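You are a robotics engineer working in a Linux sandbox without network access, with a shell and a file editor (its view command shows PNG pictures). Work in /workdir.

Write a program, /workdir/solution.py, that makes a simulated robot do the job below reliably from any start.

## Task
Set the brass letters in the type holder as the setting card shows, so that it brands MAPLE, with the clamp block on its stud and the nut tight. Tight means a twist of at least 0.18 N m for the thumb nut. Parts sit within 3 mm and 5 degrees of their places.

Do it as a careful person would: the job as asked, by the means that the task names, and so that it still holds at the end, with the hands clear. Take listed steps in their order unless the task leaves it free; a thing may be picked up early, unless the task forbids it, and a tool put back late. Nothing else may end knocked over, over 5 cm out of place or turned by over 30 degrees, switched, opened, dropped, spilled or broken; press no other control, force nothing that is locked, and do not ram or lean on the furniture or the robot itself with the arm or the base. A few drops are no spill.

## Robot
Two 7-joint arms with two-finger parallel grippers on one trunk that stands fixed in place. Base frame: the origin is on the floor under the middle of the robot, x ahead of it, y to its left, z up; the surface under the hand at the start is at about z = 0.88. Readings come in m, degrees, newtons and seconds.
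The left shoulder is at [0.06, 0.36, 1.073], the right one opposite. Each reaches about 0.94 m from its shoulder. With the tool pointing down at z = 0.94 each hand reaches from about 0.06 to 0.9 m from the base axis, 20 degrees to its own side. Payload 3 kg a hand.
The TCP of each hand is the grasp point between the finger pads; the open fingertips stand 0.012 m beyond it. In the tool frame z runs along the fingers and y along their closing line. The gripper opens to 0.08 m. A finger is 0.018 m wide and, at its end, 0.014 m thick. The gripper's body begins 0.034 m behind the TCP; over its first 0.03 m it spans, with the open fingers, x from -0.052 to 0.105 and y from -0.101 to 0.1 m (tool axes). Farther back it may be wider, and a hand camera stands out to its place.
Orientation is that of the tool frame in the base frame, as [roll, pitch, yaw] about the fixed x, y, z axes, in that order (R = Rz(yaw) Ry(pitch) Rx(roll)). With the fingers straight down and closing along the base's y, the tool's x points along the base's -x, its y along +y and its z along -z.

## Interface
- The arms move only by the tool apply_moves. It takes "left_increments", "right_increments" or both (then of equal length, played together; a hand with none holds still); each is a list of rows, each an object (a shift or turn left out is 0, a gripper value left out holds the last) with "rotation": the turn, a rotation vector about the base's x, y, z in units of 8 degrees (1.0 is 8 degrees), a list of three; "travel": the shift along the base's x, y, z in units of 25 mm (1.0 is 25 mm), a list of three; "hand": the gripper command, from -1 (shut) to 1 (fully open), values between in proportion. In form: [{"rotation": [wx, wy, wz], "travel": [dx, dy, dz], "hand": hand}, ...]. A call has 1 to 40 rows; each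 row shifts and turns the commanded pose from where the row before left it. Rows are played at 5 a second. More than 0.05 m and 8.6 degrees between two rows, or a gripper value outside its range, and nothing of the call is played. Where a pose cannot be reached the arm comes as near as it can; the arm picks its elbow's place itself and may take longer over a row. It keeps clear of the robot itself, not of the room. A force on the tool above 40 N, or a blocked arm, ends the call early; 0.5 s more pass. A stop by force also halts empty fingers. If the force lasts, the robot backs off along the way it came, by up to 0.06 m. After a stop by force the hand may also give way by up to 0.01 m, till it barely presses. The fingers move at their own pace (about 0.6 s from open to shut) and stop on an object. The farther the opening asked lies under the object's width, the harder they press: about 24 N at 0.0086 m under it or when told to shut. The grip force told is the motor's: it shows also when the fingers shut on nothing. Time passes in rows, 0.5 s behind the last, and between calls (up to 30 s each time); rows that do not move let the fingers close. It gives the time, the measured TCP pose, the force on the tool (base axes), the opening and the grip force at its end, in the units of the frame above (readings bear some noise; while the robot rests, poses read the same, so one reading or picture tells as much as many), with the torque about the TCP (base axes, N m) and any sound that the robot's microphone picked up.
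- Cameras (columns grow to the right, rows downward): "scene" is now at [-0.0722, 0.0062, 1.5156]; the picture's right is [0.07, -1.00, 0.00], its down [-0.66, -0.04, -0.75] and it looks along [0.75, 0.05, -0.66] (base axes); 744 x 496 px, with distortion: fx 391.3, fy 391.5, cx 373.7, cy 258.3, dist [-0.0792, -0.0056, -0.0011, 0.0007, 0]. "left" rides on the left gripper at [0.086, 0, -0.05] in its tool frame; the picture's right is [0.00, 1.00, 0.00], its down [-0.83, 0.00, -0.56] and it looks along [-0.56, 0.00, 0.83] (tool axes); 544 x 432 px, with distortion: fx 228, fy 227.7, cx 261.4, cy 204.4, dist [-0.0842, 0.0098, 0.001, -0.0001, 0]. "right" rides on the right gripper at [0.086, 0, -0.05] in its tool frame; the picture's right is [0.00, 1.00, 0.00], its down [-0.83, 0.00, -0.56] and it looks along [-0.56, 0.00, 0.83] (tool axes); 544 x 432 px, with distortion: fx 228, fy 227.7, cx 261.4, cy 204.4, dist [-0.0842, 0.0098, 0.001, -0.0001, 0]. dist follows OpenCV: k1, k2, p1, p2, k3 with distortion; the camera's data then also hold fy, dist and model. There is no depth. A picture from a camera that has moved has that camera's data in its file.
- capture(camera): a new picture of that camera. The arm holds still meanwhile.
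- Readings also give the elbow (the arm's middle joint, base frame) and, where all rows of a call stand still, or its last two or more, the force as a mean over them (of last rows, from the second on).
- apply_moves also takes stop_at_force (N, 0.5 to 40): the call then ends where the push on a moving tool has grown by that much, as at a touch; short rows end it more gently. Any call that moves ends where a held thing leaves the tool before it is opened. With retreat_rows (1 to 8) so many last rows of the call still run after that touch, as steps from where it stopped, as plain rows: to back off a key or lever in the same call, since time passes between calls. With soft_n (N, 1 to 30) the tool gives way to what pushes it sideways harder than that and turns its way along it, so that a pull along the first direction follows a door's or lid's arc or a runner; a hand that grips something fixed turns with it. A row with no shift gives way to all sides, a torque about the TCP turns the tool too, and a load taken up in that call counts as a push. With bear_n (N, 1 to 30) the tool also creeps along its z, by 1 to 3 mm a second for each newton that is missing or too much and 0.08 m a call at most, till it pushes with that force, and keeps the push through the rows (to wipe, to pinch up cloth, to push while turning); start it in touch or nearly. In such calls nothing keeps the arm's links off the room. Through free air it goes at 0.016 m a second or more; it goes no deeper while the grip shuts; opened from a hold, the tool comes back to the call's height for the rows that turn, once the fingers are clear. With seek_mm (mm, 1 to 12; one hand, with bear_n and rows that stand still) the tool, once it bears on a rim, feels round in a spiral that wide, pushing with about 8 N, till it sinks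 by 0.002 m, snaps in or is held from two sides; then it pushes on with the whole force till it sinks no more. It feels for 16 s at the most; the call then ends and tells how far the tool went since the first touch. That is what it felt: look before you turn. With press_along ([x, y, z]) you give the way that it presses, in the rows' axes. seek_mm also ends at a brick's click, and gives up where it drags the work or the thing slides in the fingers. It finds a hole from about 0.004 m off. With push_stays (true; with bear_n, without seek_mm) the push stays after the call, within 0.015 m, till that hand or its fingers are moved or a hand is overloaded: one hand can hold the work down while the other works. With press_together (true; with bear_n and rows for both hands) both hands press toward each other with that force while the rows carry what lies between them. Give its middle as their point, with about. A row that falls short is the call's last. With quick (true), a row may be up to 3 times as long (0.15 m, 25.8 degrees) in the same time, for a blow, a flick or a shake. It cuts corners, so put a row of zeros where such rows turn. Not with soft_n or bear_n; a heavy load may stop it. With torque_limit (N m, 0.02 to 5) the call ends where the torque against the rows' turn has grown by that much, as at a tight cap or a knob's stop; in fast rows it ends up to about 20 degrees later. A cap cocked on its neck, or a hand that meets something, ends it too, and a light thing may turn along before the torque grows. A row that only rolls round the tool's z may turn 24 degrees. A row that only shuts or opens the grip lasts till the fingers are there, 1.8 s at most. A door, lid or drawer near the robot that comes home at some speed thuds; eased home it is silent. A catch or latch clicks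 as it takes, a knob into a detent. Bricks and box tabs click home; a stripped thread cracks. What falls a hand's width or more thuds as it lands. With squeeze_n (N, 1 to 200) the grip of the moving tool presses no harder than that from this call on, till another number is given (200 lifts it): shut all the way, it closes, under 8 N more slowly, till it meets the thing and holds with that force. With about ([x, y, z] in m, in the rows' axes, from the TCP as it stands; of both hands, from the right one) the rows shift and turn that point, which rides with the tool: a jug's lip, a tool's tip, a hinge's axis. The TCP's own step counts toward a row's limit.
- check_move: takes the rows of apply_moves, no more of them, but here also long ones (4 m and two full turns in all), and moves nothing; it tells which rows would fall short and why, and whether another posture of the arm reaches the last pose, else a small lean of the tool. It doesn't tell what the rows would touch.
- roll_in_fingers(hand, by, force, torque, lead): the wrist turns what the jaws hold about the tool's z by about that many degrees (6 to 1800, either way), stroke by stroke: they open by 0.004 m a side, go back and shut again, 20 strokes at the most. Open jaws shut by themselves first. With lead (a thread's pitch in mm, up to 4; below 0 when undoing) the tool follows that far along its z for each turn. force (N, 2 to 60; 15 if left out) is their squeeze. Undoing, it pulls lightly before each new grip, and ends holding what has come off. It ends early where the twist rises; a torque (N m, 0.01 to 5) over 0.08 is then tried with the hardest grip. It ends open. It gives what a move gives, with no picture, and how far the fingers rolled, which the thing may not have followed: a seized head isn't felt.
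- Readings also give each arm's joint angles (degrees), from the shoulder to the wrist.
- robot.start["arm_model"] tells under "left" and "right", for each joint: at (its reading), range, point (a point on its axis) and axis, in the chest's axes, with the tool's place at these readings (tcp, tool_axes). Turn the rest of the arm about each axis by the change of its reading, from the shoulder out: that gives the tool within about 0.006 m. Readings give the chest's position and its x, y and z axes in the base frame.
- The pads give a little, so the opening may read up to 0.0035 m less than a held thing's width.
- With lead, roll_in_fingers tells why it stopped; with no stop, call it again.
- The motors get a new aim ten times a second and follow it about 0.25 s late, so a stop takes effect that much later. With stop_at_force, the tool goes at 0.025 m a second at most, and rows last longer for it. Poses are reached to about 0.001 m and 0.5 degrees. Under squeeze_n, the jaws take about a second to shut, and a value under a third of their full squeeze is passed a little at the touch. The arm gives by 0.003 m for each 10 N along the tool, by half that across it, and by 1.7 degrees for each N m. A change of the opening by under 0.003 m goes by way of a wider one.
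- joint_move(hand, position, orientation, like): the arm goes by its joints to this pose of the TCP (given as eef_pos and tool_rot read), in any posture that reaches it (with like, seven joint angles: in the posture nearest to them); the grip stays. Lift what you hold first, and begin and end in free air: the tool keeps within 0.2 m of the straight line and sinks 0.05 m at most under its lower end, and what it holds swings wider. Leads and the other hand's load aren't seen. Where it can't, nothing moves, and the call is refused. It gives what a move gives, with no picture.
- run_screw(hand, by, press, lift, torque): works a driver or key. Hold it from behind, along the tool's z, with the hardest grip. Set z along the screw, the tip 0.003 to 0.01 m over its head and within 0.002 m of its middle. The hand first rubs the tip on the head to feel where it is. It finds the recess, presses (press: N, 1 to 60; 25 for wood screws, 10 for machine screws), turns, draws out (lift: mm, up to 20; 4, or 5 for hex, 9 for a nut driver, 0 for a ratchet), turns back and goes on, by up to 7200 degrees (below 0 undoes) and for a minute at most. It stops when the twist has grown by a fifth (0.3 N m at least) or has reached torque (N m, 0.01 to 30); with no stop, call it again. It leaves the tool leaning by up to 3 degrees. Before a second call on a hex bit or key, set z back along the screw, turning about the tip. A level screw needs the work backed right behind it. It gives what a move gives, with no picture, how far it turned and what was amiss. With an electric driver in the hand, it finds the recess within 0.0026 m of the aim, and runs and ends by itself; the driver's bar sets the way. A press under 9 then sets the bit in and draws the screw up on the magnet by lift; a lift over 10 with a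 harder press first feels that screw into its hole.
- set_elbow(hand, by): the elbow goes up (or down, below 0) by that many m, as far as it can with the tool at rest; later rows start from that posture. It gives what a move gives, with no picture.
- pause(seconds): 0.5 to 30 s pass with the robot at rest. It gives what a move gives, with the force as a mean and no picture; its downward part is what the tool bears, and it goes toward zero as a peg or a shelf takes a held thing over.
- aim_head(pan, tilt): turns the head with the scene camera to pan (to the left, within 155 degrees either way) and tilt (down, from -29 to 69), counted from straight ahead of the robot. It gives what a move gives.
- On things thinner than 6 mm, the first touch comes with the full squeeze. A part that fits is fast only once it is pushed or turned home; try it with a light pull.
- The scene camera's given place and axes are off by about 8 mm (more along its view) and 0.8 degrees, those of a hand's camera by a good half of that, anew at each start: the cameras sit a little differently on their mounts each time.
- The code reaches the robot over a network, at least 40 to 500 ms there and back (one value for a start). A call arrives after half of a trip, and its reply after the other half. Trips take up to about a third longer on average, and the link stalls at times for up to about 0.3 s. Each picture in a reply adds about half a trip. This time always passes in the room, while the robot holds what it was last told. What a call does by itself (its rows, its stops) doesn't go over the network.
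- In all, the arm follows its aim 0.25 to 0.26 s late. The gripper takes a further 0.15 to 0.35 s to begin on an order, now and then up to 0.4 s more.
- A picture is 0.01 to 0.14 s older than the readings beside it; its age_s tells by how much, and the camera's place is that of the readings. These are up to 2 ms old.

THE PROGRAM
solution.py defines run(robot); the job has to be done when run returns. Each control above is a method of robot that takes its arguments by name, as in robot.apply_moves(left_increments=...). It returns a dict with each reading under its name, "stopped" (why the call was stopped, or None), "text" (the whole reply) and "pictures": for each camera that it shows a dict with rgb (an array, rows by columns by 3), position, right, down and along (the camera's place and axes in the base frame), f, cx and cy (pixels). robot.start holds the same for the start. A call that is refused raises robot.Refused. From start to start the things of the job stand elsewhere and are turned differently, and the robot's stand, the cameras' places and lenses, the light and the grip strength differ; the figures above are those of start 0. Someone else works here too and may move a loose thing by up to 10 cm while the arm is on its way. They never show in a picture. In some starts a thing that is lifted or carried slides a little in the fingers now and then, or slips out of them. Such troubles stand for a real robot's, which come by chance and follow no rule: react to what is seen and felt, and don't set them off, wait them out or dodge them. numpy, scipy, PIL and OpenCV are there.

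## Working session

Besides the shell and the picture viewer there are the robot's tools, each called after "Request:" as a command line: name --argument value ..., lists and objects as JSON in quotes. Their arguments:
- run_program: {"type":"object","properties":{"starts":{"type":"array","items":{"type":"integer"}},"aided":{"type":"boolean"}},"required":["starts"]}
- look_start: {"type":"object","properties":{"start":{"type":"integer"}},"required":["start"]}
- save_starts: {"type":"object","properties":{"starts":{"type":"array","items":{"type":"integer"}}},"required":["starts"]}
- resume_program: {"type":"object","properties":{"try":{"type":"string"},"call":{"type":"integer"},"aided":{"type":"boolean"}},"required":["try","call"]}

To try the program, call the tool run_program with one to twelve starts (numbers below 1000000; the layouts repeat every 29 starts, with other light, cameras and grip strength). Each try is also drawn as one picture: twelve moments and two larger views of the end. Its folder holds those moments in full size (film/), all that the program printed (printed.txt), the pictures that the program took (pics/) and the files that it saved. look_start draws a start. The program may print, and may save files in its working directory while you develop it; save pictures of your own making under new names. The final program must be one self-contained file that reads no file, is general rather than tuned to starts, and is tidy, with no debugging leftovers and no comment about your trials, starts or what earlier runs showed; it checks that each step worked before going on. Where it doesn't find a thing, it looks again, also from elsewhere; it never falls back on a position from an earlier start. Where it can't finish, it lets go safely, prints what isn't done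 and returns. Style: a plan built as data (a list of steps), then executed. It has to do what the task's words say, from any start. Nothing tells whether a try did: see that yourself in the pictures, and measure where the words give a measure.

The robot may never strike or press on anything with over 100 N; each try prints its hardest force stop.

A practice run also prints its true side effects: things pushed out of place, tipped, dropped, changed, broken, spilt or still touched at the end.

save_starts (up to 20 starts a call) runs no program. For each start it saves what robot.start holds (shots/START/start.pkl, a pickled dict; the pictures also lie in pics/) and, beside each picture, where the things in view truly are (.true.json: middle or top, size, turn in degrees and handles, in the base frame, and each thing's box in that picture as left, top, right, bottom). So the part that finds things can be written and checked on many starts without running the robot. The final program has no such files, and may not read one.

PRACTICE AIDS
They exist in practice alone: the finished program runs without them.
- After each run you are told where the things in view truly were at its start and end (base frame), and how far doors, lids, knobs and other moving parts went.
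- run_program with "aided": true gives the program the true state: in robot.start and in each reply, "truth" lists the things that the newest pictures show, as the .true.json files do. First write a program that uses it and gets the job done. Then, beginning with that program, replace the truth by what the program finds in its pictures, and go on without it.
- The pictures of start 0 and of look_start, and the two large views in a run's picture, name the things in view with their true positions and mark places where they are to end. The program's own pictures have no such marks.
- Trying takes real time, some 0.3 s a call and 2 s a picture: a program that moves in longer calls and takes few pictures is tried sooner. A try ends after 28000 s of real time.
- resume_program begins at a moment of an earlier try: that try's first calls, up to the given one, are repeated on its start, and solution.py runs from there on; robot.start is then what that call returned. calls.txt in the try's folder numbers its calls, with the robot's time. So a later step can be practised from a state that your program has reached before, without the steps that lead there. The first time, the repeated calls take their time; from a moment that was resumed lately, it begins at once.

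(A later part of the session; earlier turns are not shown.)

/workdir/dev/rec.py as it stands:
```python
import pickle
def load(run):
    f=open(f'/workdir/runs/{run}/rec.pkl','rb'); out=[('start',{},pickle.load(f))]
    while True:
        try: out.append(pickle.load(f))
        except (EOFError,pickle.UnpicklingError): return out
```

Request:
run_program --starts '[40,59,60,61,63,64,65,70,71,72]' --aided true

```text
start 40: the program ran to its end; ended at 1126 s after 587 calls; force stops 0; side effects: none; picture: runs/027_start40/film.png
truly, at the start (base frame, m): letter e type middle [0.674, -0.023, 0.893], turned -139.0 degrees; letter l type middle [0.772, -0.011, 0.887], turned 12.0 degrees; letter p type middle [0.631, -0.155, 0.893], turned -52.0 degrees; letter a type middle [0.573, -0.159, 0.893], turned 76.0 degrees; letter m type middle [0.766, 0.023, 0.893], turned -159.0 degrees; clamp block middle [0.6, -0.103, 0.886], turned -36.0 degrees; thumb nut middle [0.664, -0.1, 0.887], turned -166.0 degrees; vice jaw middle [0.54, -0.3, 0.95], slid to 0.0 (shut 0.0, open 0.08); vice screw bar middle [0.465, -0.3, 0.926], turned to 0.0 degrees (shut 0.0, open 200.0); setting card middle [0.626, 0.221, 0.922], turned -97.0 degrees; letter h type middle [0.72, 0.081, 0.901], turned -92.0 degrees; type holder middle [0.605, 0.02, 0.903], turned -90.0 degrees; bare ash butter board middle [0.865, 0.245, 0.886], turned 0.0 degrees; type board middle [0.72, -0.015, 0.884], turned -90.0 degrees; letter s type middle [0.72, -0.063, 0.901], turned -88.0 degrees; finished stirring paddle middle [0.93, 0.129, 0.886], turned 0.0 degrees
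truly, at the end (base frame, m): letter e type middle [0.606, 0.085, 0.915], turned -91.0 degrees; letter l type middle [0.605, 0.07, 0.915], turned -91.0 degrees; letter p type middle [0.605, 0.054, 0.915], turned -91.0 degrees; letter a type middle [0.605, 0.035, 0.915], turned -91.0 degrees; letter m type middle [0.604, 0.014, 0.915], turned -91.0 degrees; clamp block middle [0.603, -0.023, 0.908], turned -91.0 degrees; thumb nut middle [0.603, -0.033, 0.921], turned 155.0 degrees; vice screw bar middle [0.465, -0.3, 0.926], turned to 0.0 degrees (shut 0.0, open 200.0); vice jaw middle [0.54, -0.3, 0.95], slid to 0.0 (shut 0.0, open 0.08)
truly, parts that move: vice jaw slides from 0 (shut) to 80 (open) mm: 0 at the start, 0 to 0 on the way, 0 at the end; vice screw bar turns from 0 (shut) to 200 (open) degrees: 0 at the start, 0 to 0 on the way, 0 at the end; abrasives drawer slides from 0 (shut) to 330 (open) mm: 0 at the start, 0 to 0 on the way, 0 at the end; bench scale tare button slides from 0 (shut) to 2 (open) mm: -0 at the start, -0 to -0 on the way, -0 at the end; wax drawer slides from 0 (shut) to 330 (open) mm: 0 at the start, 0 to 0 on the way, 0 at the end; ink pad lid turns from 0 (shut) to 180 (open) degrees: 180 at the start, 180 to 180 on the way, 180 at the end; dial turns from 0 (shut) to 355 (open) degrees: 0 at the start, 0 to 0 on the way, 0 at the end
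held 261 P [ 0.6 -0.1  2.7] tilt 0
Hitch: the A has left the fingers.
Done.
nut yaw 27 -27 !259 !256 !248 !246 !246 !246
last seen E[0,1,0] L[0,0,0] P[0,0,0] A[0,1,0] M[0,0,0] clamp[0,0,0] nut[1,0,0]
calls 587 clock 1126 cpu 103

start 59: the program ran to its end; ended at 1190 s after 624 calls; force stops 0; side effects: none; picture: runs/027_start59/film.png
truly, at the start (base frame, m): letter e type middle [0.646, -0.201, 0.893], turned 91.0 degrees; letter l type middle [0.597, -0.236, 0.893], turned 90.0 degrees; letter p type middle [0.701, -0.063, 0.901], turned -130.0 degrees; letter a type middle [0.656, -0.277, 0.893], turned -26.0 degrees; letter m type middle [0.672, -0.115, 0.893], turned -45.0 degrees; clamp block middle [0.539, -0.082, 0.886], turned 76.0 degrees; thumb nut middle [0.54, -0.18, 0.887], turned -84.0 degrees; vice jaw middle [0.54, -0.4, 0.95], slid to 0.0 (shut 0.0, open 0.08); setting card middle [0.698, 0.168, 0.922], turned -70.0 degrees; vice screw bar middle [0.465, -0.4, 0.926], turned to 0.0 degrees (shut 0.0, open 200.0); letter h type middle [0.72, -0.019, 0.901], turned -92.0 degrees; type holder middle [0.605, -0.08, 0.903], turned -90.0 degrees; bare ash butter board middle [0.865, 0.145, 0.886], turned 0.0 degrees; letter s type middle [0.72, -0.163, 0.901], turned -88.0 degrees; type board middle [0.72, -0.115, 0.884], turned -90.0 degrees; pasteboard care card middle [0.805, -0.4, 0.88], turned -86.0 degrees
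truly, at the end (base frame, m): letter e type middle [0.605, -0.016, 0.915], turned -91.0 degrees; letter l type middle [0.605, -0.031, 0.915], turned -91.0 degrees; letter p type middle [0.605, -0.047, 0.915], turned -91.0 degrees; letter a type middle [0.605, -0.066, 0.915], turned -91.0 degrees; letter m type middle [0.604, -0.087, 0.915], turned -91.0 degrees; clamp block middle [0.604, -0.123, 0.908], turned -90.0 degrees; thumb nut middle [0.603, -0.134, 0.921], turned 97.0 degrees; vice screw bar middle [0.465, -0.4, 0.926], turned to 0.0 degrees (shut 0.0, open 200.0); vice jaw middle [0.54, -0.4, 0.95], slid to 0.0 (shut 0.0, open 0.08)
truly, parts that move: vice jaw slides from 0 (shut) to 80 (open) mm: 0 at the start, 0 to 0 on the way, 0 at the end; vice screw bar turns from 0 (shut) to 200 (open) degrees: 0 at the start, 0 to 0 on the way, 0 at the end; bench scale tare button slides from 0 (shut) to 2 (open) mm: -0 at the start, -0 to -0 on the way, -0 at the end; wax drawer slides from 0 (shut) to 330 (open) mm: 0 at the start, 0 to 0 on the way, 0 at the end; abrasives drawer slides from 0 (shut) to 330 (open) mm: 0 at the start, 0 to 0 on the way, 0 at the end
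held 83 L [-0.3 -0.3  2.5] tilt 0
Hitch: the P has left the fingers.
Hitch: the block has left the fingers.
Done.
nut yaw 28 15 -86 !201 !205 !190 !189 !188 !188
last seen E[0,0,0] L[0,0,0] P[0,0,0] A[0,1,0] M[0,0,0] clamp[-1,1,0] nut[1,0,0]
calls 624 clock 1190 cpu 103

start 60: the program ran to its end; ended at 1015 s after 539 calls; force stops 0; side effects: none; picture: runs/027_start60/film.png
truly, at the start (base frame, m): letter e type middle [0.723, -0.14, 0.891], turned -100.0 degrees; letter l type middle [0.485, -0.169, 0.893], turned -138.0 degrees; letter p type middle [0.619, -0.011, 0.893], turned 25.0 degrees; letter a type middle [0.546, -0.204, 0.893], turned 46.0 degrees; letter m type middle [0.579, 0.035, 0.893], turned -162.0 degrees; clamp block middle [0.54, -0.267, 0.886], turned 137.0 degrees; thumb nut middle [0.599, -0.259, 0.887], turned -141.0 degrees; vice jaw middle [0.489, -0.4, 0.95], slid to 0.0 (shut 0.0, open 0.08); setting card middle [0.602, 0.161, 0.922], turned -89.0 degrees; vice screw bar middle [0.415, -0.4, 0.926], turned to 0.0 degrees (shut 0.0, open 200.0); letter h type middle [0.67, -0.019, 0.901], turned -92.0 degrees; bare ash butter board middle [0.815, 0.145, 0.886], turned 0.0 degrees; letter s type middle [0.67, -0.163, 0.901], turned -88.0 degrees; type holder middle [0.555, -0.08, 0.903], turned -90.0 degrees; pasteboard care card middle [0.755, -0.4, 0.88], turned -86.0 degrees; bench scale tare button middle [0.784, -0.255, 0.899], slid to -0.0 (shut 0.0, open 0.002)
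truly, at the end (base frame, m): letter e type middle [0.556, -0.015, 0.915], turned -91.0 degrees; letter l type middle [0.556, -0.031, 0.915], turned -91.0 degrees; letter p type middle [0.555, -0.047, 0.915], turned -91.0 degrees; letter a type middle [0.555, -0.065, 0.915], turned -91.0 degrees; letter m type middle [0.555, -0.087, 0.915], turned -91.0 degrees; clamp block middle [0.554, -0.123, 0.908], turned -91.0 degrees; thumb nut middle [0.554, -0.133, 0.921], turned 55.0 degrees; vice screw bar middle [0.415, -0.4, 0.926], turned to 0.0 degrees (shut 0.0, open 200.0); vice jaw middle [0.489, -0.4, 0.95], slid to 0.0 (shut 0.0, open 0.08)
truly, parts that move: vice jaw slides from 0 (shut) to 80 (open) mm: 0 at the start, 0 to 0 on the way, 0 at the end; vice screw bar turns from 0 (shut) to 200 (open) degrees: 0 at the start, 0 to 0 on the way, 0 at the end; bench scale tare button slides from 0 (shut) to 2 (open) mm: -0 at the start, -0 to -0 on the way, -0 at the end; wax drawer slides from 0 (shut) to 330 (open) mm: 0 at the start, 0 to 0 on the way, 0 at the end; abrasives drawer slides from 0 (shut) to 330 (open) mm: 0 at the start, 0 to 0 on the way, 0 at the end
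Hitch: the clamp is not where it was.
Done.
nut yaw 27 225 !154 !153 !148 !146 !146 !146
last seen E[0,0,0] L[1,0,0] P[1,-1,0] A[1,0,0] M[1,0,0] clamp[0,0,0] nut[1,0,0]
calls 539 clock 1015 cpu 77

start 61: the program ran to its end; ended at 839 s after 452 calls; force stops 0; side effects: none; picture: runs/027_start61/film.png
truly, at the start (base frame, m): letter e type middle [0.67, 0.007, 0.893], turned 141.0 degrees; letter l type middle [0.768, -0.172, 0.893], turned 47.0 degrees; letter p type middle [0.601, 0.172, 0.893], turned -137.0 degrees; letter a type middle [0.736, 0.028, 0.901], turned -115.0 degrees; letter m type middle [0.669, 0.136, 0.893], turned 57.0 degrees; clamp block middle [0.558, -0.156, 0.886], turned 96.0 degrees; thumb nut middle [0.642, -0.097, 0.887], turned -1.0 degrees; vice jaw middle [0.54, -0.3, 0.95], slid to 0.0 (shut 0.0, open 0.08); vice screw bar middle [0.465, -0.3, 0.926], turned to 0.0 degrees (shut 0.0, open 200.0); setting card middle [0.698, 0.245, 0.922], turned -92.0 degrees; letter s type middle [0.72, -0.063, 0.901], turned -88.0 degrees; type holder middle [0.605, 0.02, 0.903], turned -90.0 degrees; bench scale tare button middle [0.834, -0.155, 0.899], slid to -0.0 (shut 0.0, open 0.002); type board middle [0.72, -0.015, 0.884], turned -90.0 degrees; pasteboard care card middle [0.805, -0.3, 0.88], turned -86.0 degrees; letter h type middle [0.72, 0.081, 0.901], turned -92.0 degrees
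truly, at the end (base frame, m): letter e type middle [0.605, 0.084, 0.915], turned -91.0 degrees; letter l type middle [0.605, 0.069, 0.915], turned -91.0 degrees; letter p type middle [0.605, 0.053, 0.915], turned -91.0 degrees; letter a type middle [0.604, 0.034, 0.915], turned -91.0 degrees; letter m type middle [0.604, 0.012, 0.915], turned -91.0 degrees; clamp block middle [0.603, -0.024, 0.908], turned -92.0 degrees; thumb nut middle [0.603, -0.034, 0.921], turned -14.0 degrees; vice screw bar middle [0.465, -0.3, 0.926], turned to 0.0 degrees (shut 0.0, open 200.0); vice jaw middle [0.54, -0.3, 0.95], slid to 0.0 (shut 0.0, open 0.08)
truly, parts that move: vice jaw slides from 0 (shut) to 80 (open) mm: 0 at the start, 0 to 0 on the way, 0 at the end; vice screw bar turns from 0 (shut) to 200 (open) degrees: 0 at the start, 0 to 0 on the way, 0 at the end; bench scale tare button slides from 0 (shut) to 2 (open) mm: -0 at the start, -0 to -0 on the way, -0 at the end; wax drawer slides from 0 (shut) to 330 (open) mm: 0 at the start, 0 to 0 on the way, 0 at the end; abrasives drawer slides from 0 (shut) to 330 (open) mm: 0 at the start, 0 to 0 on the way, 0 at the end; dial turns from 0 (shut) to 355 (open) degrees: 0 at the start, 0 to 0 on the way, 0 at the end
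Done.
nut yaw 27 163 !83 !82 !80 !79 !77 !77
last seen E[0,0,0] L[0,0,0] P[0,0,0] A[1,0,0] M[1,0,0] clamp[0,0,0] nut[1,0,0]
calls 452 clock 839 cpu 59

start 63: the program ran to its end; ended at 954 s after 484 calls; force stops 0; side effects: none; picture: runs/027_start63/film.png
truly, at the start (base frame, m): letter e type middle [0.575, 0.015, 0.893], turned -103.0 degrees; letter l type middle [0.661, 0.049, 0.893], turned -121.0 degrees; letter p type middle [0.493, 0.137, 0.893], turned 124.0 degrees; letter a type middle [0.634, -0.174, 0.901], turned 89.0 degrees; letter m type middle [0.634, -0.006, 0.901], turned -144.0 degrees; clamp block middle [0.463, -0.147, 0.886], turned -113.0 degrees; thumb nut middle [0.517, -0.165, 0.887], turned 143.0 degrees; setting card middle [0.557, 0.262, 0.922], turned -92.0 degrees; vice jaw middle [0.44, -0.3, 0.95], slid to 0.0 (shut 0.0, open 0.08); letter h type middle [0.62, 0.081, 0.901], turned -92.0 degrees; bare ash butter board middle [0.765, 0.245, 0.886], turned 0.0 degrees; letter s type middle [0.62, -0.063, 0.901], turned -88.0 degrees; bench scale tare button middle [0.734, -0.155, 0.899], slid to -0.0 (shut 0.0, open 0.002); pasteboard care card middle [0.705, -0.3, 0.88], turned -86.0 degrees; type holder middle [0.505, 0.02, 0.903], turned -90.0 degrees; type board middle [0.62, -0.015, 0.884], turned -90.0 degrees
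truly, at the end (base frame, m): letter e type middle [0.506, 0.085, 0.915], turned -90.0 degrees; letter l type middle [0.505, 0.07, 0.915], turned -90.0 degrees; letter p type middle [0.506, 0.054, 0.915], turned -90.0 degrees; letter a type middle [0.506, 0.035, 0.915], turned -90.0 degrees; letter m type middle [0.506, 0.014, 0.915], turned -90.0 degrees; clamp block middle [0.506, -0.022, 0.908], turned -90.0 degrees; thumb nut middle [0.506, -0.033, 0.921], turned 175.0 degrees; vice screw bar middle [0.365, -0.3, 0.926], turned to 0.0 degrees (shut 0.0, open 200.0); vice jaw middle [0.44, -0.3, 0.95], slid to 0.0 (shut 0.0, open 0.08)
truly, parts that move: vice jaw slides from 0 (shut) to 80 (open) mm: 0 at the start, 0 to 0 on the way, 0 at the end; bench scale tare button slides from 0 (shut) to 2 (open) mm: -0 at the start, -0 to -0 on the way, -0 at the end; vice screw bar turns from 0 (shut) to 200 (open) degrees: 0 at the start, 0 to 0 on the way, 0 at the end; wax drawer slides from 0 (shut) to 330 (open) mm: 0 at the start, 0 to 0 on the way, 0 at the end; abrasives drawer slides from 0 (shut) to 330 (open) mm: 0 at the start, 0 to 0 on the way, 0 at the end; dial turns from 0 (shut) to 355 (open) degrees: 0 at the start, 0 to 0 on the way, 0 at the end
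Hitch: the A has left the fingers.
Done.
nut yaw 27 -17 !-84 !-88 !269 !267 !265 !265
last seen E[1,0,0] L[0,-1,0] P[0,0,0] A[0,0,0] M[0,0,0] clamp[-1,0,0] nut[1,0,0]
calls 484 clock 954 cpu 71

start 64: the program ran to its end; ended at 1056 s after 477 calls; force stops 0; side effects: none; picture: runs/027_start64/film.png
truly, at the start (base frame, m): letter e type middle [0.622, -0.105, 0.893], turned -36.0 degrees; letter l type middle [0.675, -0.051, 0.901], turned 69.0 degrees; letter p type middle [0.484, -0.106, 0.893], turned 152.0 degrees; letter a type middle [0.714, -0.156, 0.893], turned -21.0 degrees; letter m type middle [0.567, 0.13, 0.893], turned 164.0 degrees; clamp block middle [0.528, -0.165, 0.886], turned 157.0 degrees; thumb nut middle [0.596, -0.201, 0.887], turned -118.0 degrees; vice jaw middle [0.489, -0.35, 0.95], slid to 0.0 (shut 0.0, open 0.08); vice screw bar middle [0.415, -0.35, 0.926], turned to 0.0 degrees (shut 0.0, open 200.0); letter s type middle [0.67, -0.113, 0.901], turned -88.0 degrees; bench scale tare button middle [0.784, -0.205, 0.899], slid to -0.0 (shut 0.0, open 0.002); pasteboard care card middle [0.755, -0.35, 0.88], turned -86.0 degrees; type board middle [0.67, -0.065, 0.884], turned -90.0 degrees; setting card middle [0.648, 0.227, 0.922], turned -91.0 degrees; type holder middle [0.555, -0.03, 0.903], turned -90.0 degrees; letter h type middle [0.67, 0.031, 0.901], turned -92.0 degrees
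truly, at the end (base frame, m): letter e type middle [0.555, 0.035, 0.915], turned -92.0 degrees; letter l type middle [0.555, 0.019, 0.915], turned -92.0 degrees; letter p type middle [0.555, 0.003, 0.915], turned -92.0 degrees; letter a type middle [0.554, -0.015, 0.915], turned -92.0 degrees; letter m type middle [0.554, -0.037, 0.915], turned -92.0 degrees; clamp block middle [0.553, -0.073, 0.908], turned -92.0 degrees; thumb nut middle [0.552, -0.083, 0.921], turned 66.0 degrees; vice screw bar middle [0.415, -0.35, 0.926], turned to 0.0 degrees (shut 0.0, open 200.0); vice jaw middle [0.489, -0.35, 0.95], slid to 0.0 (shut 0.0, open 0.08)
truly, parts that move: vice jaw slides from 0 (shut) to 80 (open) mm: 0 at the start, 0 to 0 on the way, 0 at the end; vice screw bar turns from 0 (shut) to 200 (open) degrees: 0 at the start, 0 to 0 on the way, 0 at the end; bench scale tare button slides from 0 (shut) to 2 (open) mm: -0 at the start, -0 to -0 on the way, -0 at the end; wax drawer slides from 0 (shut) to 330 (open) mm: 0 at the start, 0 to 0 on the way, 0 at the end; abrasives drawer slides from 0 (shut) to 330 (open) mm: 0 at the start, 0 to 0 on the way, 0 at the end
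Hitch: the nut has left the fingers.
Hitch: the right arm stopped: stopped in row 1 (right hand): the held thing left the tool; the commanded pose is now the measured one.
Done.
nut yaw 27 242 !169 !172 !159 159 157 !158
last seen E[1,-1,0] L[1,-1,0] P[1,0,0] A[1,0,0] M[1,0,0] clamp[0,1,0] nut[1,0,0]
calls 477 clock 1056 cpu 57

start 65: the program ran to its end; ended at 1018 s after 537 calls; force stops 0; side effects: none; picture: runs/027_start65/film.png
truly, at the start (base frame, m): letter e type middle [0.459, -0.138, 0.893], turned -50.0 degrees; letter l type middle [0.67, 0.125, 0.893], turned -150.0 degrees; letter p type middle [0.501, 0.159, 0.893], turned -57.0 degrees; letter a type middle [0.571, 0.012, 0.893], turned 3.0 degrees; letter m type middle [0.668, -0.063, 0.893], turned -36.0 degrees; clamp block middle [0.552, -0.169, 0.886], turned -125.0 degrees; thumb nut middle [0.505, -0.101, 0.887], turned 81.0 degrees; vice jaw middle [0.44, -0.3, 0.95], slid to 0.0 (shut 0.0, open 0.08); bench scale tare button middle [0.734, -0.155, 0.899], slid to -0.0 (shut 0.0, open 0.002); pasteboard care card middle [0.705, -0.3, 0.88], turned -86.0 degrees; letter s type middle [0.62, -0.063, 0.901], turned -88.0 degrees; setting card middle [0.572, 0.277, 0.922], turned -78.0 degrees; letter h type middle [0.62, 0.081, 0.901], turned -92.0 degrees; vice screw bar middle [0.365, -0.3, 0.926], turned to 0.0 degrees (shut 0.0, open 200.0); rubber stamp middle [0.83, -0.25, 0.919], turned -90.0 degrees; type board middle [0.62, -0.015, 0.884], turned -90.0 degrees
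truly, at the end (base frame, m): letter e type middle [0.506, 0.085, 0.915], turned -90.0 degrees; letter l type middle [0.505, 0.069, 0.915], turned -90.0 degrees; letter p type middle [0.506, 0.053, 0.915], turned -90.0 degrees; letter a type middle [0.506, 0.035, 0.915], turned -90.0 degrees; letter m type middle [0.506, 0.013, 0.915], turned -90.0 degrees; clamp block middle [0.507, -0.023, 0.908], turned -89.0 degrees; thumb nut middle [0.507, -0.033, 0.921], turned 71.0 degrees; vice screw bar middle [0.365, -0.3, 0.926], turned to 0.0 degrees (shut 0.0, open 200.0); vice jaw middle [0.44, -0.3, 0.95], slid to 0.0 (shut 0.0, open 0.08)
truly, parts that move: vice jaw slides from 0 (shut) to 80 (open) mm: 0 at the start, 0 to 0 on the way, 0 at the end; bench scale tare button slides from 0 (shut) to 2 (open) mm: -0 at the start, -0 to -0 on the way, -0 at the end; vice screw bar turns from 0 (shut) to 200 (open) degrees: 0 at the start, 0 to 0 on the way, 0 at the end; wax drawer slides from 0 (shut) to 330 (open) mm: 0 at the start, 0 to 0 on the way, 0 at the end; abrasives drawer slides from 0 (shut) to 330 (open) mm: 0 at the start, 0 to 0 on the way, 0 at the end
Hitch: the A has left the fingers.
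Hitch: the nut has left the fingers.
Done.
nut yaw 27 242 !172 !174 !164 !162 !161 !161
last seen E[1,0,0] L[1,-1,0] P[1,0,0] A[0,0,0] M[1,0,0] clamp[0,1,0] nut[1,1,0]
calls 537 clock 1018 cpu 84

start 70: the program ran to its end; ended at 963 s after 526 calls; force stops 0; side effects: none; picture: runs/027_start70/film.png
truly, at the start (base frame, m): letter e type middle [0.548, 0.137, 0.893], turned 96.0 degrees; letter l type middle [0.543, -0.168, 0.893], turned -121.0 degrees; letter p type middle [0.57, 0.082, 0.893], turned 138.0 degrees; letter a type middle [0.447, -0.106, 0.893], turned -111.0 degrees; letter m type middle [0.493, -0.093, 0.893], turned 12.0 degrees; clamp block middle [0.48, -0.158, 0.886], turned 149.0 degrees; thumb nut middle [0.437, -0.034, 0.887], turned -158.0 degrees; vice jaw middle [0.44, -0.3, 0.95], slid to 0.0 (shut 0.0, open 0.08); letter s type middle [0.62, -0.063, 0.901], turned -88.0 degrees; setting card middle [0.562, 0.261, 0.922], turned -58.0 degrees; type board middle [0.62, -0.015, 0.884], turned -90.0 degrees; bench scale tare button middle [0.734, -0.155, 0.899], slid to -0.0 (shut 0.0, open 0.002); vice screw bar middle [0.365, -0.3, 0.926], turned to 0.0 degrees (shut 0.0, open 200.0); type holder middle [0.505, 0.02, 0.903], turned -90.0 degrees; pasteboard care card middle [0.705, -0.3, 0.88], turned -86.0 degrees; letter h type middle [0.62, 0.081, 0.901], turned -92.0 degrees
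truly, at the end (base frame, m): letter e type middle [0.506, 0.086, 0.915], turned -90.0 degrees; letter l type middle [0.506, 0.07, 0.915], turned -90.0 degrees; letter p type middle [0.506, 0.054, 0.915], turned -90.0 degrees; letter a type middle [0.506, 0.036, 0.915], turned -90.0 degrees; letter m type middle [0.506, 0.014, 0.915], turned -90.0 degrees; clamp block middle [0.506, -0.022, 0.908], turned -90.0 degrees; thumb nut middle [0.506, -0.032, 0.921], turned 128.0 degrees; vice screw bar middle [0.365, -0.3, 0.926], turned to 0.0 degrees (shut 0.0, open 200.0); vice jaw middle [0.44, -0.3, 0.95], slid to 0.0 (shut 0.0, open 0.08)
truly, parts that move: vice jaw slides from 0 (shut) to 80 (open) mm: 0 at the start, 0 to 0 on the way, 0 at the end; bench scale tare button slides from 0 (shut) to 2 (open) mm: -0 at the start, -0 to -0 on the way, -0 at the end; vice screw bar turns from 0 (shut) to 200 (open) degrees: 0 at the start, 0 to 0 on the way, 0 at the end; wax drawer slides from 0 (shut) to 330 (open) mm: 0 at the start, 0 to 0 on the way, 0 at the end; abrasives drawer slides from 0 (shut) to 330 (open) mm: 0 at the start, 0 to 0 on the way, 0 at the end
Hitch: the M is not where it was.
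Hitch: the clamp is not where it was.
Done.
nut yaw 27 -58 !231 !230 !223 !219 !219 218
last seen E[1,0,0] L[1,0,0] P[1,0,0] A[0,0,0] M[1,0,0] clamp[0,0,0] nut[1,0,0]
calls 526 clock 963 cpu 80

start 71: the program ran to its end; ended at 772 s after 439 calls; force stops 0; side effects: none; picture: runs/027_start71/film.png
truly, at the start (base frame, m): letter e type middle [0.718, -0.01, 0.901], turned -62.0 degrees; letter l type middle [0.702, -0.078, 0.901], turned -179.0 degrees; letter p type middle [0.656, -0.152, 0.893], turned -173.0 degrees; letter a type middle [0.683, -0.227, 0.893], turned -89.0 degrees; letter m type middle [0.67, -0.009, 0.893], turned -89.0 degrees; clamp block middle [0.554, -0.203, 0.886], turned 91.0 degrees; thumb nut middle [0.599, -0.156, 0.887], turned -79.0 degrees; vice jaw middle [0.539, -0.35, 0.95], slid to 0.0 (shut 0.0, open 0.08); setting card middle [0.628, 0.208, 0.922], turned -81.0 degrees; vice screw bar middle [0.465, -0.35, 0.926], turned to 0.0 degrees (shut 0.0, open 200.0); letter h type middle [0.72, 0.031, 0.901], turned -92.0 degrees; bare ash butter board middle [0.865, 0.195, 0.886], turned 0.0 degrees; letter s type middle [0.72, -0.113, 0.901], turned -88.0 degrees; type holder middle [0.605, -0.03, 0.903], turned -90.0 degrees; type board middle [0.72, -0.065, 0.884], turned -90.0 degrees; bench scale tare button middle [0.834, -0.205, 0.899], slid to -0.0 (shut 0.0, open 0.002)
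truly, at the end (base frame, m): letter e type middle [0.605, 0.035, 0.915], turned -91.0 degrees; letter l type middle [0.605, 0.02, 0.915], turned -91.0 degrees; letter p type middle [0.605, 0.003, 0.915], turned -91.0 degrees; letter a type middle [0.604, -0.015, 0.915], turned -91.0 degrees; letter m type middle [0.604, -0.037, 0.915], turned -91.0 degrees; clamp block middle [0.603, -0.073, 0.908], turned -91.0 degrees; thumb nut middle [0.603, -0.083, 0.921], turned -93.0 degrees; vice screw bar middle [0.465, -0.35, 0.926], turned to 0.0 degrees (shut 0.0, open 200.0); vice jaw middle [0.539, -0.35, 0.95], slid to 0.0 (shut 0.0, open 0.08)
truly, parts that move: vice jaw slides from 0 (shut) to 80 (open) mm: 0 at the start, 0 to 0 on the way, 0 at the end; vice screw bar turns from 0 (shut) to 200 (open) degrees: 0 at the start, 0 to 0 on the way, 0 at the end; bench scale tare button slides from 0 (shut) to 2 (open) mm: -0 at the start, -0 to -0 on the way, -0 at the end; wax drawer slides from 0 (shut) to 330 (open) mm: 0 at the start, 0 to 0 on the way, 0 at the end; abrasives drawer slides from 0 (shut) to 330 (open) mm: 0 at the start, 0 to 0 on the way, 0 at the end
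Done.
nut yaw 27 75 !6 !3 !-1 !-2 !-2 !-2
last seen E[0,0,0] L[0,0,0] P[1,0,0] A[1,0,0] M[1,0,0] clamp[0,0,0] nut[1,0,0]
calls 439 clock 772 cpu 56

start 72: the program ran to its end; ended at 1195 s after 608 calls; force stops 0; side effects: none; picture: runs/027_start72/film.png
truly, at the start (base frame, m): letter e type middle [0.486, -0.141, 0.893], turned 1.0 degrees; letter l type middle [0.389, -0.014, 0.893], turned -155.0 degrees; letter p type middle [0.619, -0.09, 0.893], turned -83.0 degrees; letter a type middle [0.612, -0.034, 0.893], turned 16.0 degrees; letter m type middle [0.62, 0.113, 0.893], turned 70.0 degrees; clamp block middle [0.433, -0.217, 0.886], turned -154.0 degrees; thumb nut middle [0.433, -0.16, 0.887], turned 115.0 degrees; vice jaw middle [0.39, -0.35, 0.95], slid to 0.0 (shut 0.0, open 0.08); vice screw bar middle [0.315, -0.35, 0.926], turned to 0.0 degrees (shut 0.0, open 200.0); letter h type middle [0.57, 0.031, 0.901], turned -92.0 degrees; setting card middle [0.493, 0.221, 0.922], turned -104.0 degrees; bare ash butter board middle [0.715, 0.195, 0.886], turned 0.0 degrees; finished stirring paddle middle [0.78, 0.079, 0.886], turned 0.0 degrees; letter s type middle [0.57, -0.113, 0.901], turned -88.0 degrees; pasteboard care card middle [0.655, -0.35, 0.88], turned -86.0 degrees; type board middle [0.57, -0.065, 0.884], turned -90.0 degrees
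truly, at the end (base frame, m): letter e type middle [0.455, 0.036, 0.915], turned -91.0 degrees; letter l type middle [0.455, 0.02, 0.915], turned -91.0 degrees; letter p type middle [0.455, 0.004, 0.915], turned -91.0 degrees; letter a type middle [0.454, -0.014, 0.915], turned -91.0 degrees; letter m type middle [0.454, -0.036, 0.915], turned -91.0 degrees; clamp block middle [0.454, -0.073, 0.908], turned -91.0 degrees; thumb nut middle [0.454, -0.082, 0.921], turned 106.0 degrees; vice jaw middle [0.39, -0.35, 0.95], slid to 0.0 (shut 0.0, open 0.08); vice screw bar middle [0.315, -0.35, 0.926], turned to 0.0 degrees (shut 0.0, open 200.0)
truly, parts that move: vice jaw slides from 0 (shut) to 80 (open) mm: 0 at the start, 0 to 0 on the way, 0 at the end; vice screw bar turns from 0 (shut) to 200 (open) degrees: 0 at the start, 0 to 0 on the way, 0 at the end; bench scale tare button slides from 0 (shut) to 2 (open) mm: -0 at the start, -0 to -0 on the way, -0 at the end; wax drawer slides from 0 (shut) to 330 (open) mm: 0 at the start, 0 to 0 on the way, 0 at the end; abrasives drawer slides from 0 (shut) to 330 (open) mm: 0 at the start, 0 to 0 on the way, 0 at the end
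Hitch: the E has left the fingers.
Hitch: the right arm stopped: stopped in row 1 (right hand): the held thing left the tool; the commanded pose is now the measured one.
Hitch: the P has left the fingers.
Done.
nut yaw 28 -74 206 !202 !201 199 198 198 197
last seen E[0,0,0] L[1,0,0] P[1,0,0] A[1,0,0] M[1,0,0] clamp[1,1,0] nut[0,1,0]
calls 608 clock 1195 cpu 122
```

```bash
cd /workdir; python - <<'E'
import sys,glob,os; sys.path.insert(0,'dev')
import rec, numpy as np
for d in sorted(glob.glob('runs/027_start*')):
    run=os.path.basename(d); R=rec.load(run); o=[]
    for i,(n,kw,r) in enumerate(R):
        if 'torque_limit' in kw:
            s='left' if 'left_increments' in kw else 'right'
            o.append(f"{'!' if r['stopped'] else ''}{r[s+'_moment'][2]:.2f}")
            g=r[s+'_grasp_force']
    print(run[4:],g,*o[-9:])
E
grep -B3 -A22 "held thing left" runs/027_start64/trace.txt | grep -v "check\|capture" | cut -c1-170 | head -24
```

```text
start40 34.8 -0.02 0.02 0.00 !-0.18 !-0.03 !-0.15 !0.21 !0.11 !0.10
start59 33.9 -0.01 -0.02 -0.02 !-0.12 !0.07 !-0.16 !0.01 !0.01 !0.07
start60 33.4 0.01 0.01 0.00 !-0.07 !0.03 !-0.01 !0.05 !0.05 !0.17
start61 31.0 -0.04 -0.02 0.00 !0.01 !-0.19 !-0.09 !-0.14 !-0.13 !0.00
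start63 36.7 -0.02 -0.05 -0.02 !0.05 !-0.16 !-0.07 !0.00 !-0.18 !-0.09
start64 25.8 -0.03 -0.02 -0.06 !-0.09 !0.05 !-0.15 0.24 0.16 !0.05
start65 37.7 -0.04 -0.02 0.03 !-0.12 !-0.07 !-0.16 !0.00 !0.00 !-0.01
start70 35.4 -0.01 -0.04 -0.01 !-0.10 !-0.09 !-0.14 !0.05 !-0.02 0.04
start71 29.7 -0.01 0.01 0.01 !-0.04 !-0.05 !0.00 !0.08 !0.14 !0.05
start72 23.8 -0.04 -0.02 0.07 !-0.03 !-0.08 -0.11 -0.07 -0.04 -0.01
239  504 > look_at_holder -0.0257
241  506     apply r 3  [0.5948, -0.1997, 0.9242] [-180.0, 0.0, 100.6] F [0.1, -0.4, -0.2] M 0.01 w 0.0001 20.9 stopped in row 1 (right hand): the held thing left the too
241  506 ! look_at_holder the right arm stopped: stopped in row 1 (right hand): the held thing left the tool; the commanded pose is now the measured one
241  506 ! recover the right arm stopped: stopped in row 1 (right hand): the held thing left the tool; the commanded pose is now the measured one
241  506 > recover
242  508     apply r 3 {'squeeze_n': 40} [0.5949, -0.1997, 0.9242] [-180.0, 0.0, 100.6] F [0.0, 0.4, 0.3] M -0.01 w 0.0077 0.1  
243  510     apply r 6  [0.5943, -0.1987, 0.9544] [-180.0, 0.0, 100.6] F [0.0, -0.1, 0.0] M -0.02 w 0.0077 0.0  
243  510 > look_at_holder -0.0257
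245  512     apply r 3  [0.5947, -0.1994, 0.9586] [-180.0, 0.0, 100.6] F [0.0, -0.2, -0.1] M 0.01 w 0.0077 0.0  
246  516     apply r 14  [0.6132, -0.0038, 0.9893] [179.8, 0.0, 179.7] F [-1.1, -0.3, -0.4] M 0.02 w 0.0077 0.1  
247  516 > follow_holder view
247  516 < follow_holder holder[0.5554, -0.0302, 0.88] -90.3 s0.68/0.17
247  516 < look_at_holder view
247  516 > locate nut
249  519     apply r 3  [0.6131, -0.0035, 0.9933] [179.9, 0.0, 179.6] F [0.0, 0.4, 0.3] M -0.01 w 0.0077 0.0  
250  522     apply r 10  [0.6462, -0.1863, 1.0198] [180.0, 0.1, -163.5] F [0.7, -1.2, -0.3] M 0.01 w 0.0077 0.0  
251  522 > take_in view
251  522 < take_in [H[0.6699, 0.0307, 0.888] -92.0 s0.96/0.18, S[0.6698, -0.1132, 0.888] -87.9 s0.84/0.18, nut[0.5931, -0.2021, 0.88] -15.6 s0.78/0.20]
251  522 > rummage nut [0.5931, -0.2021, 0.88]
```

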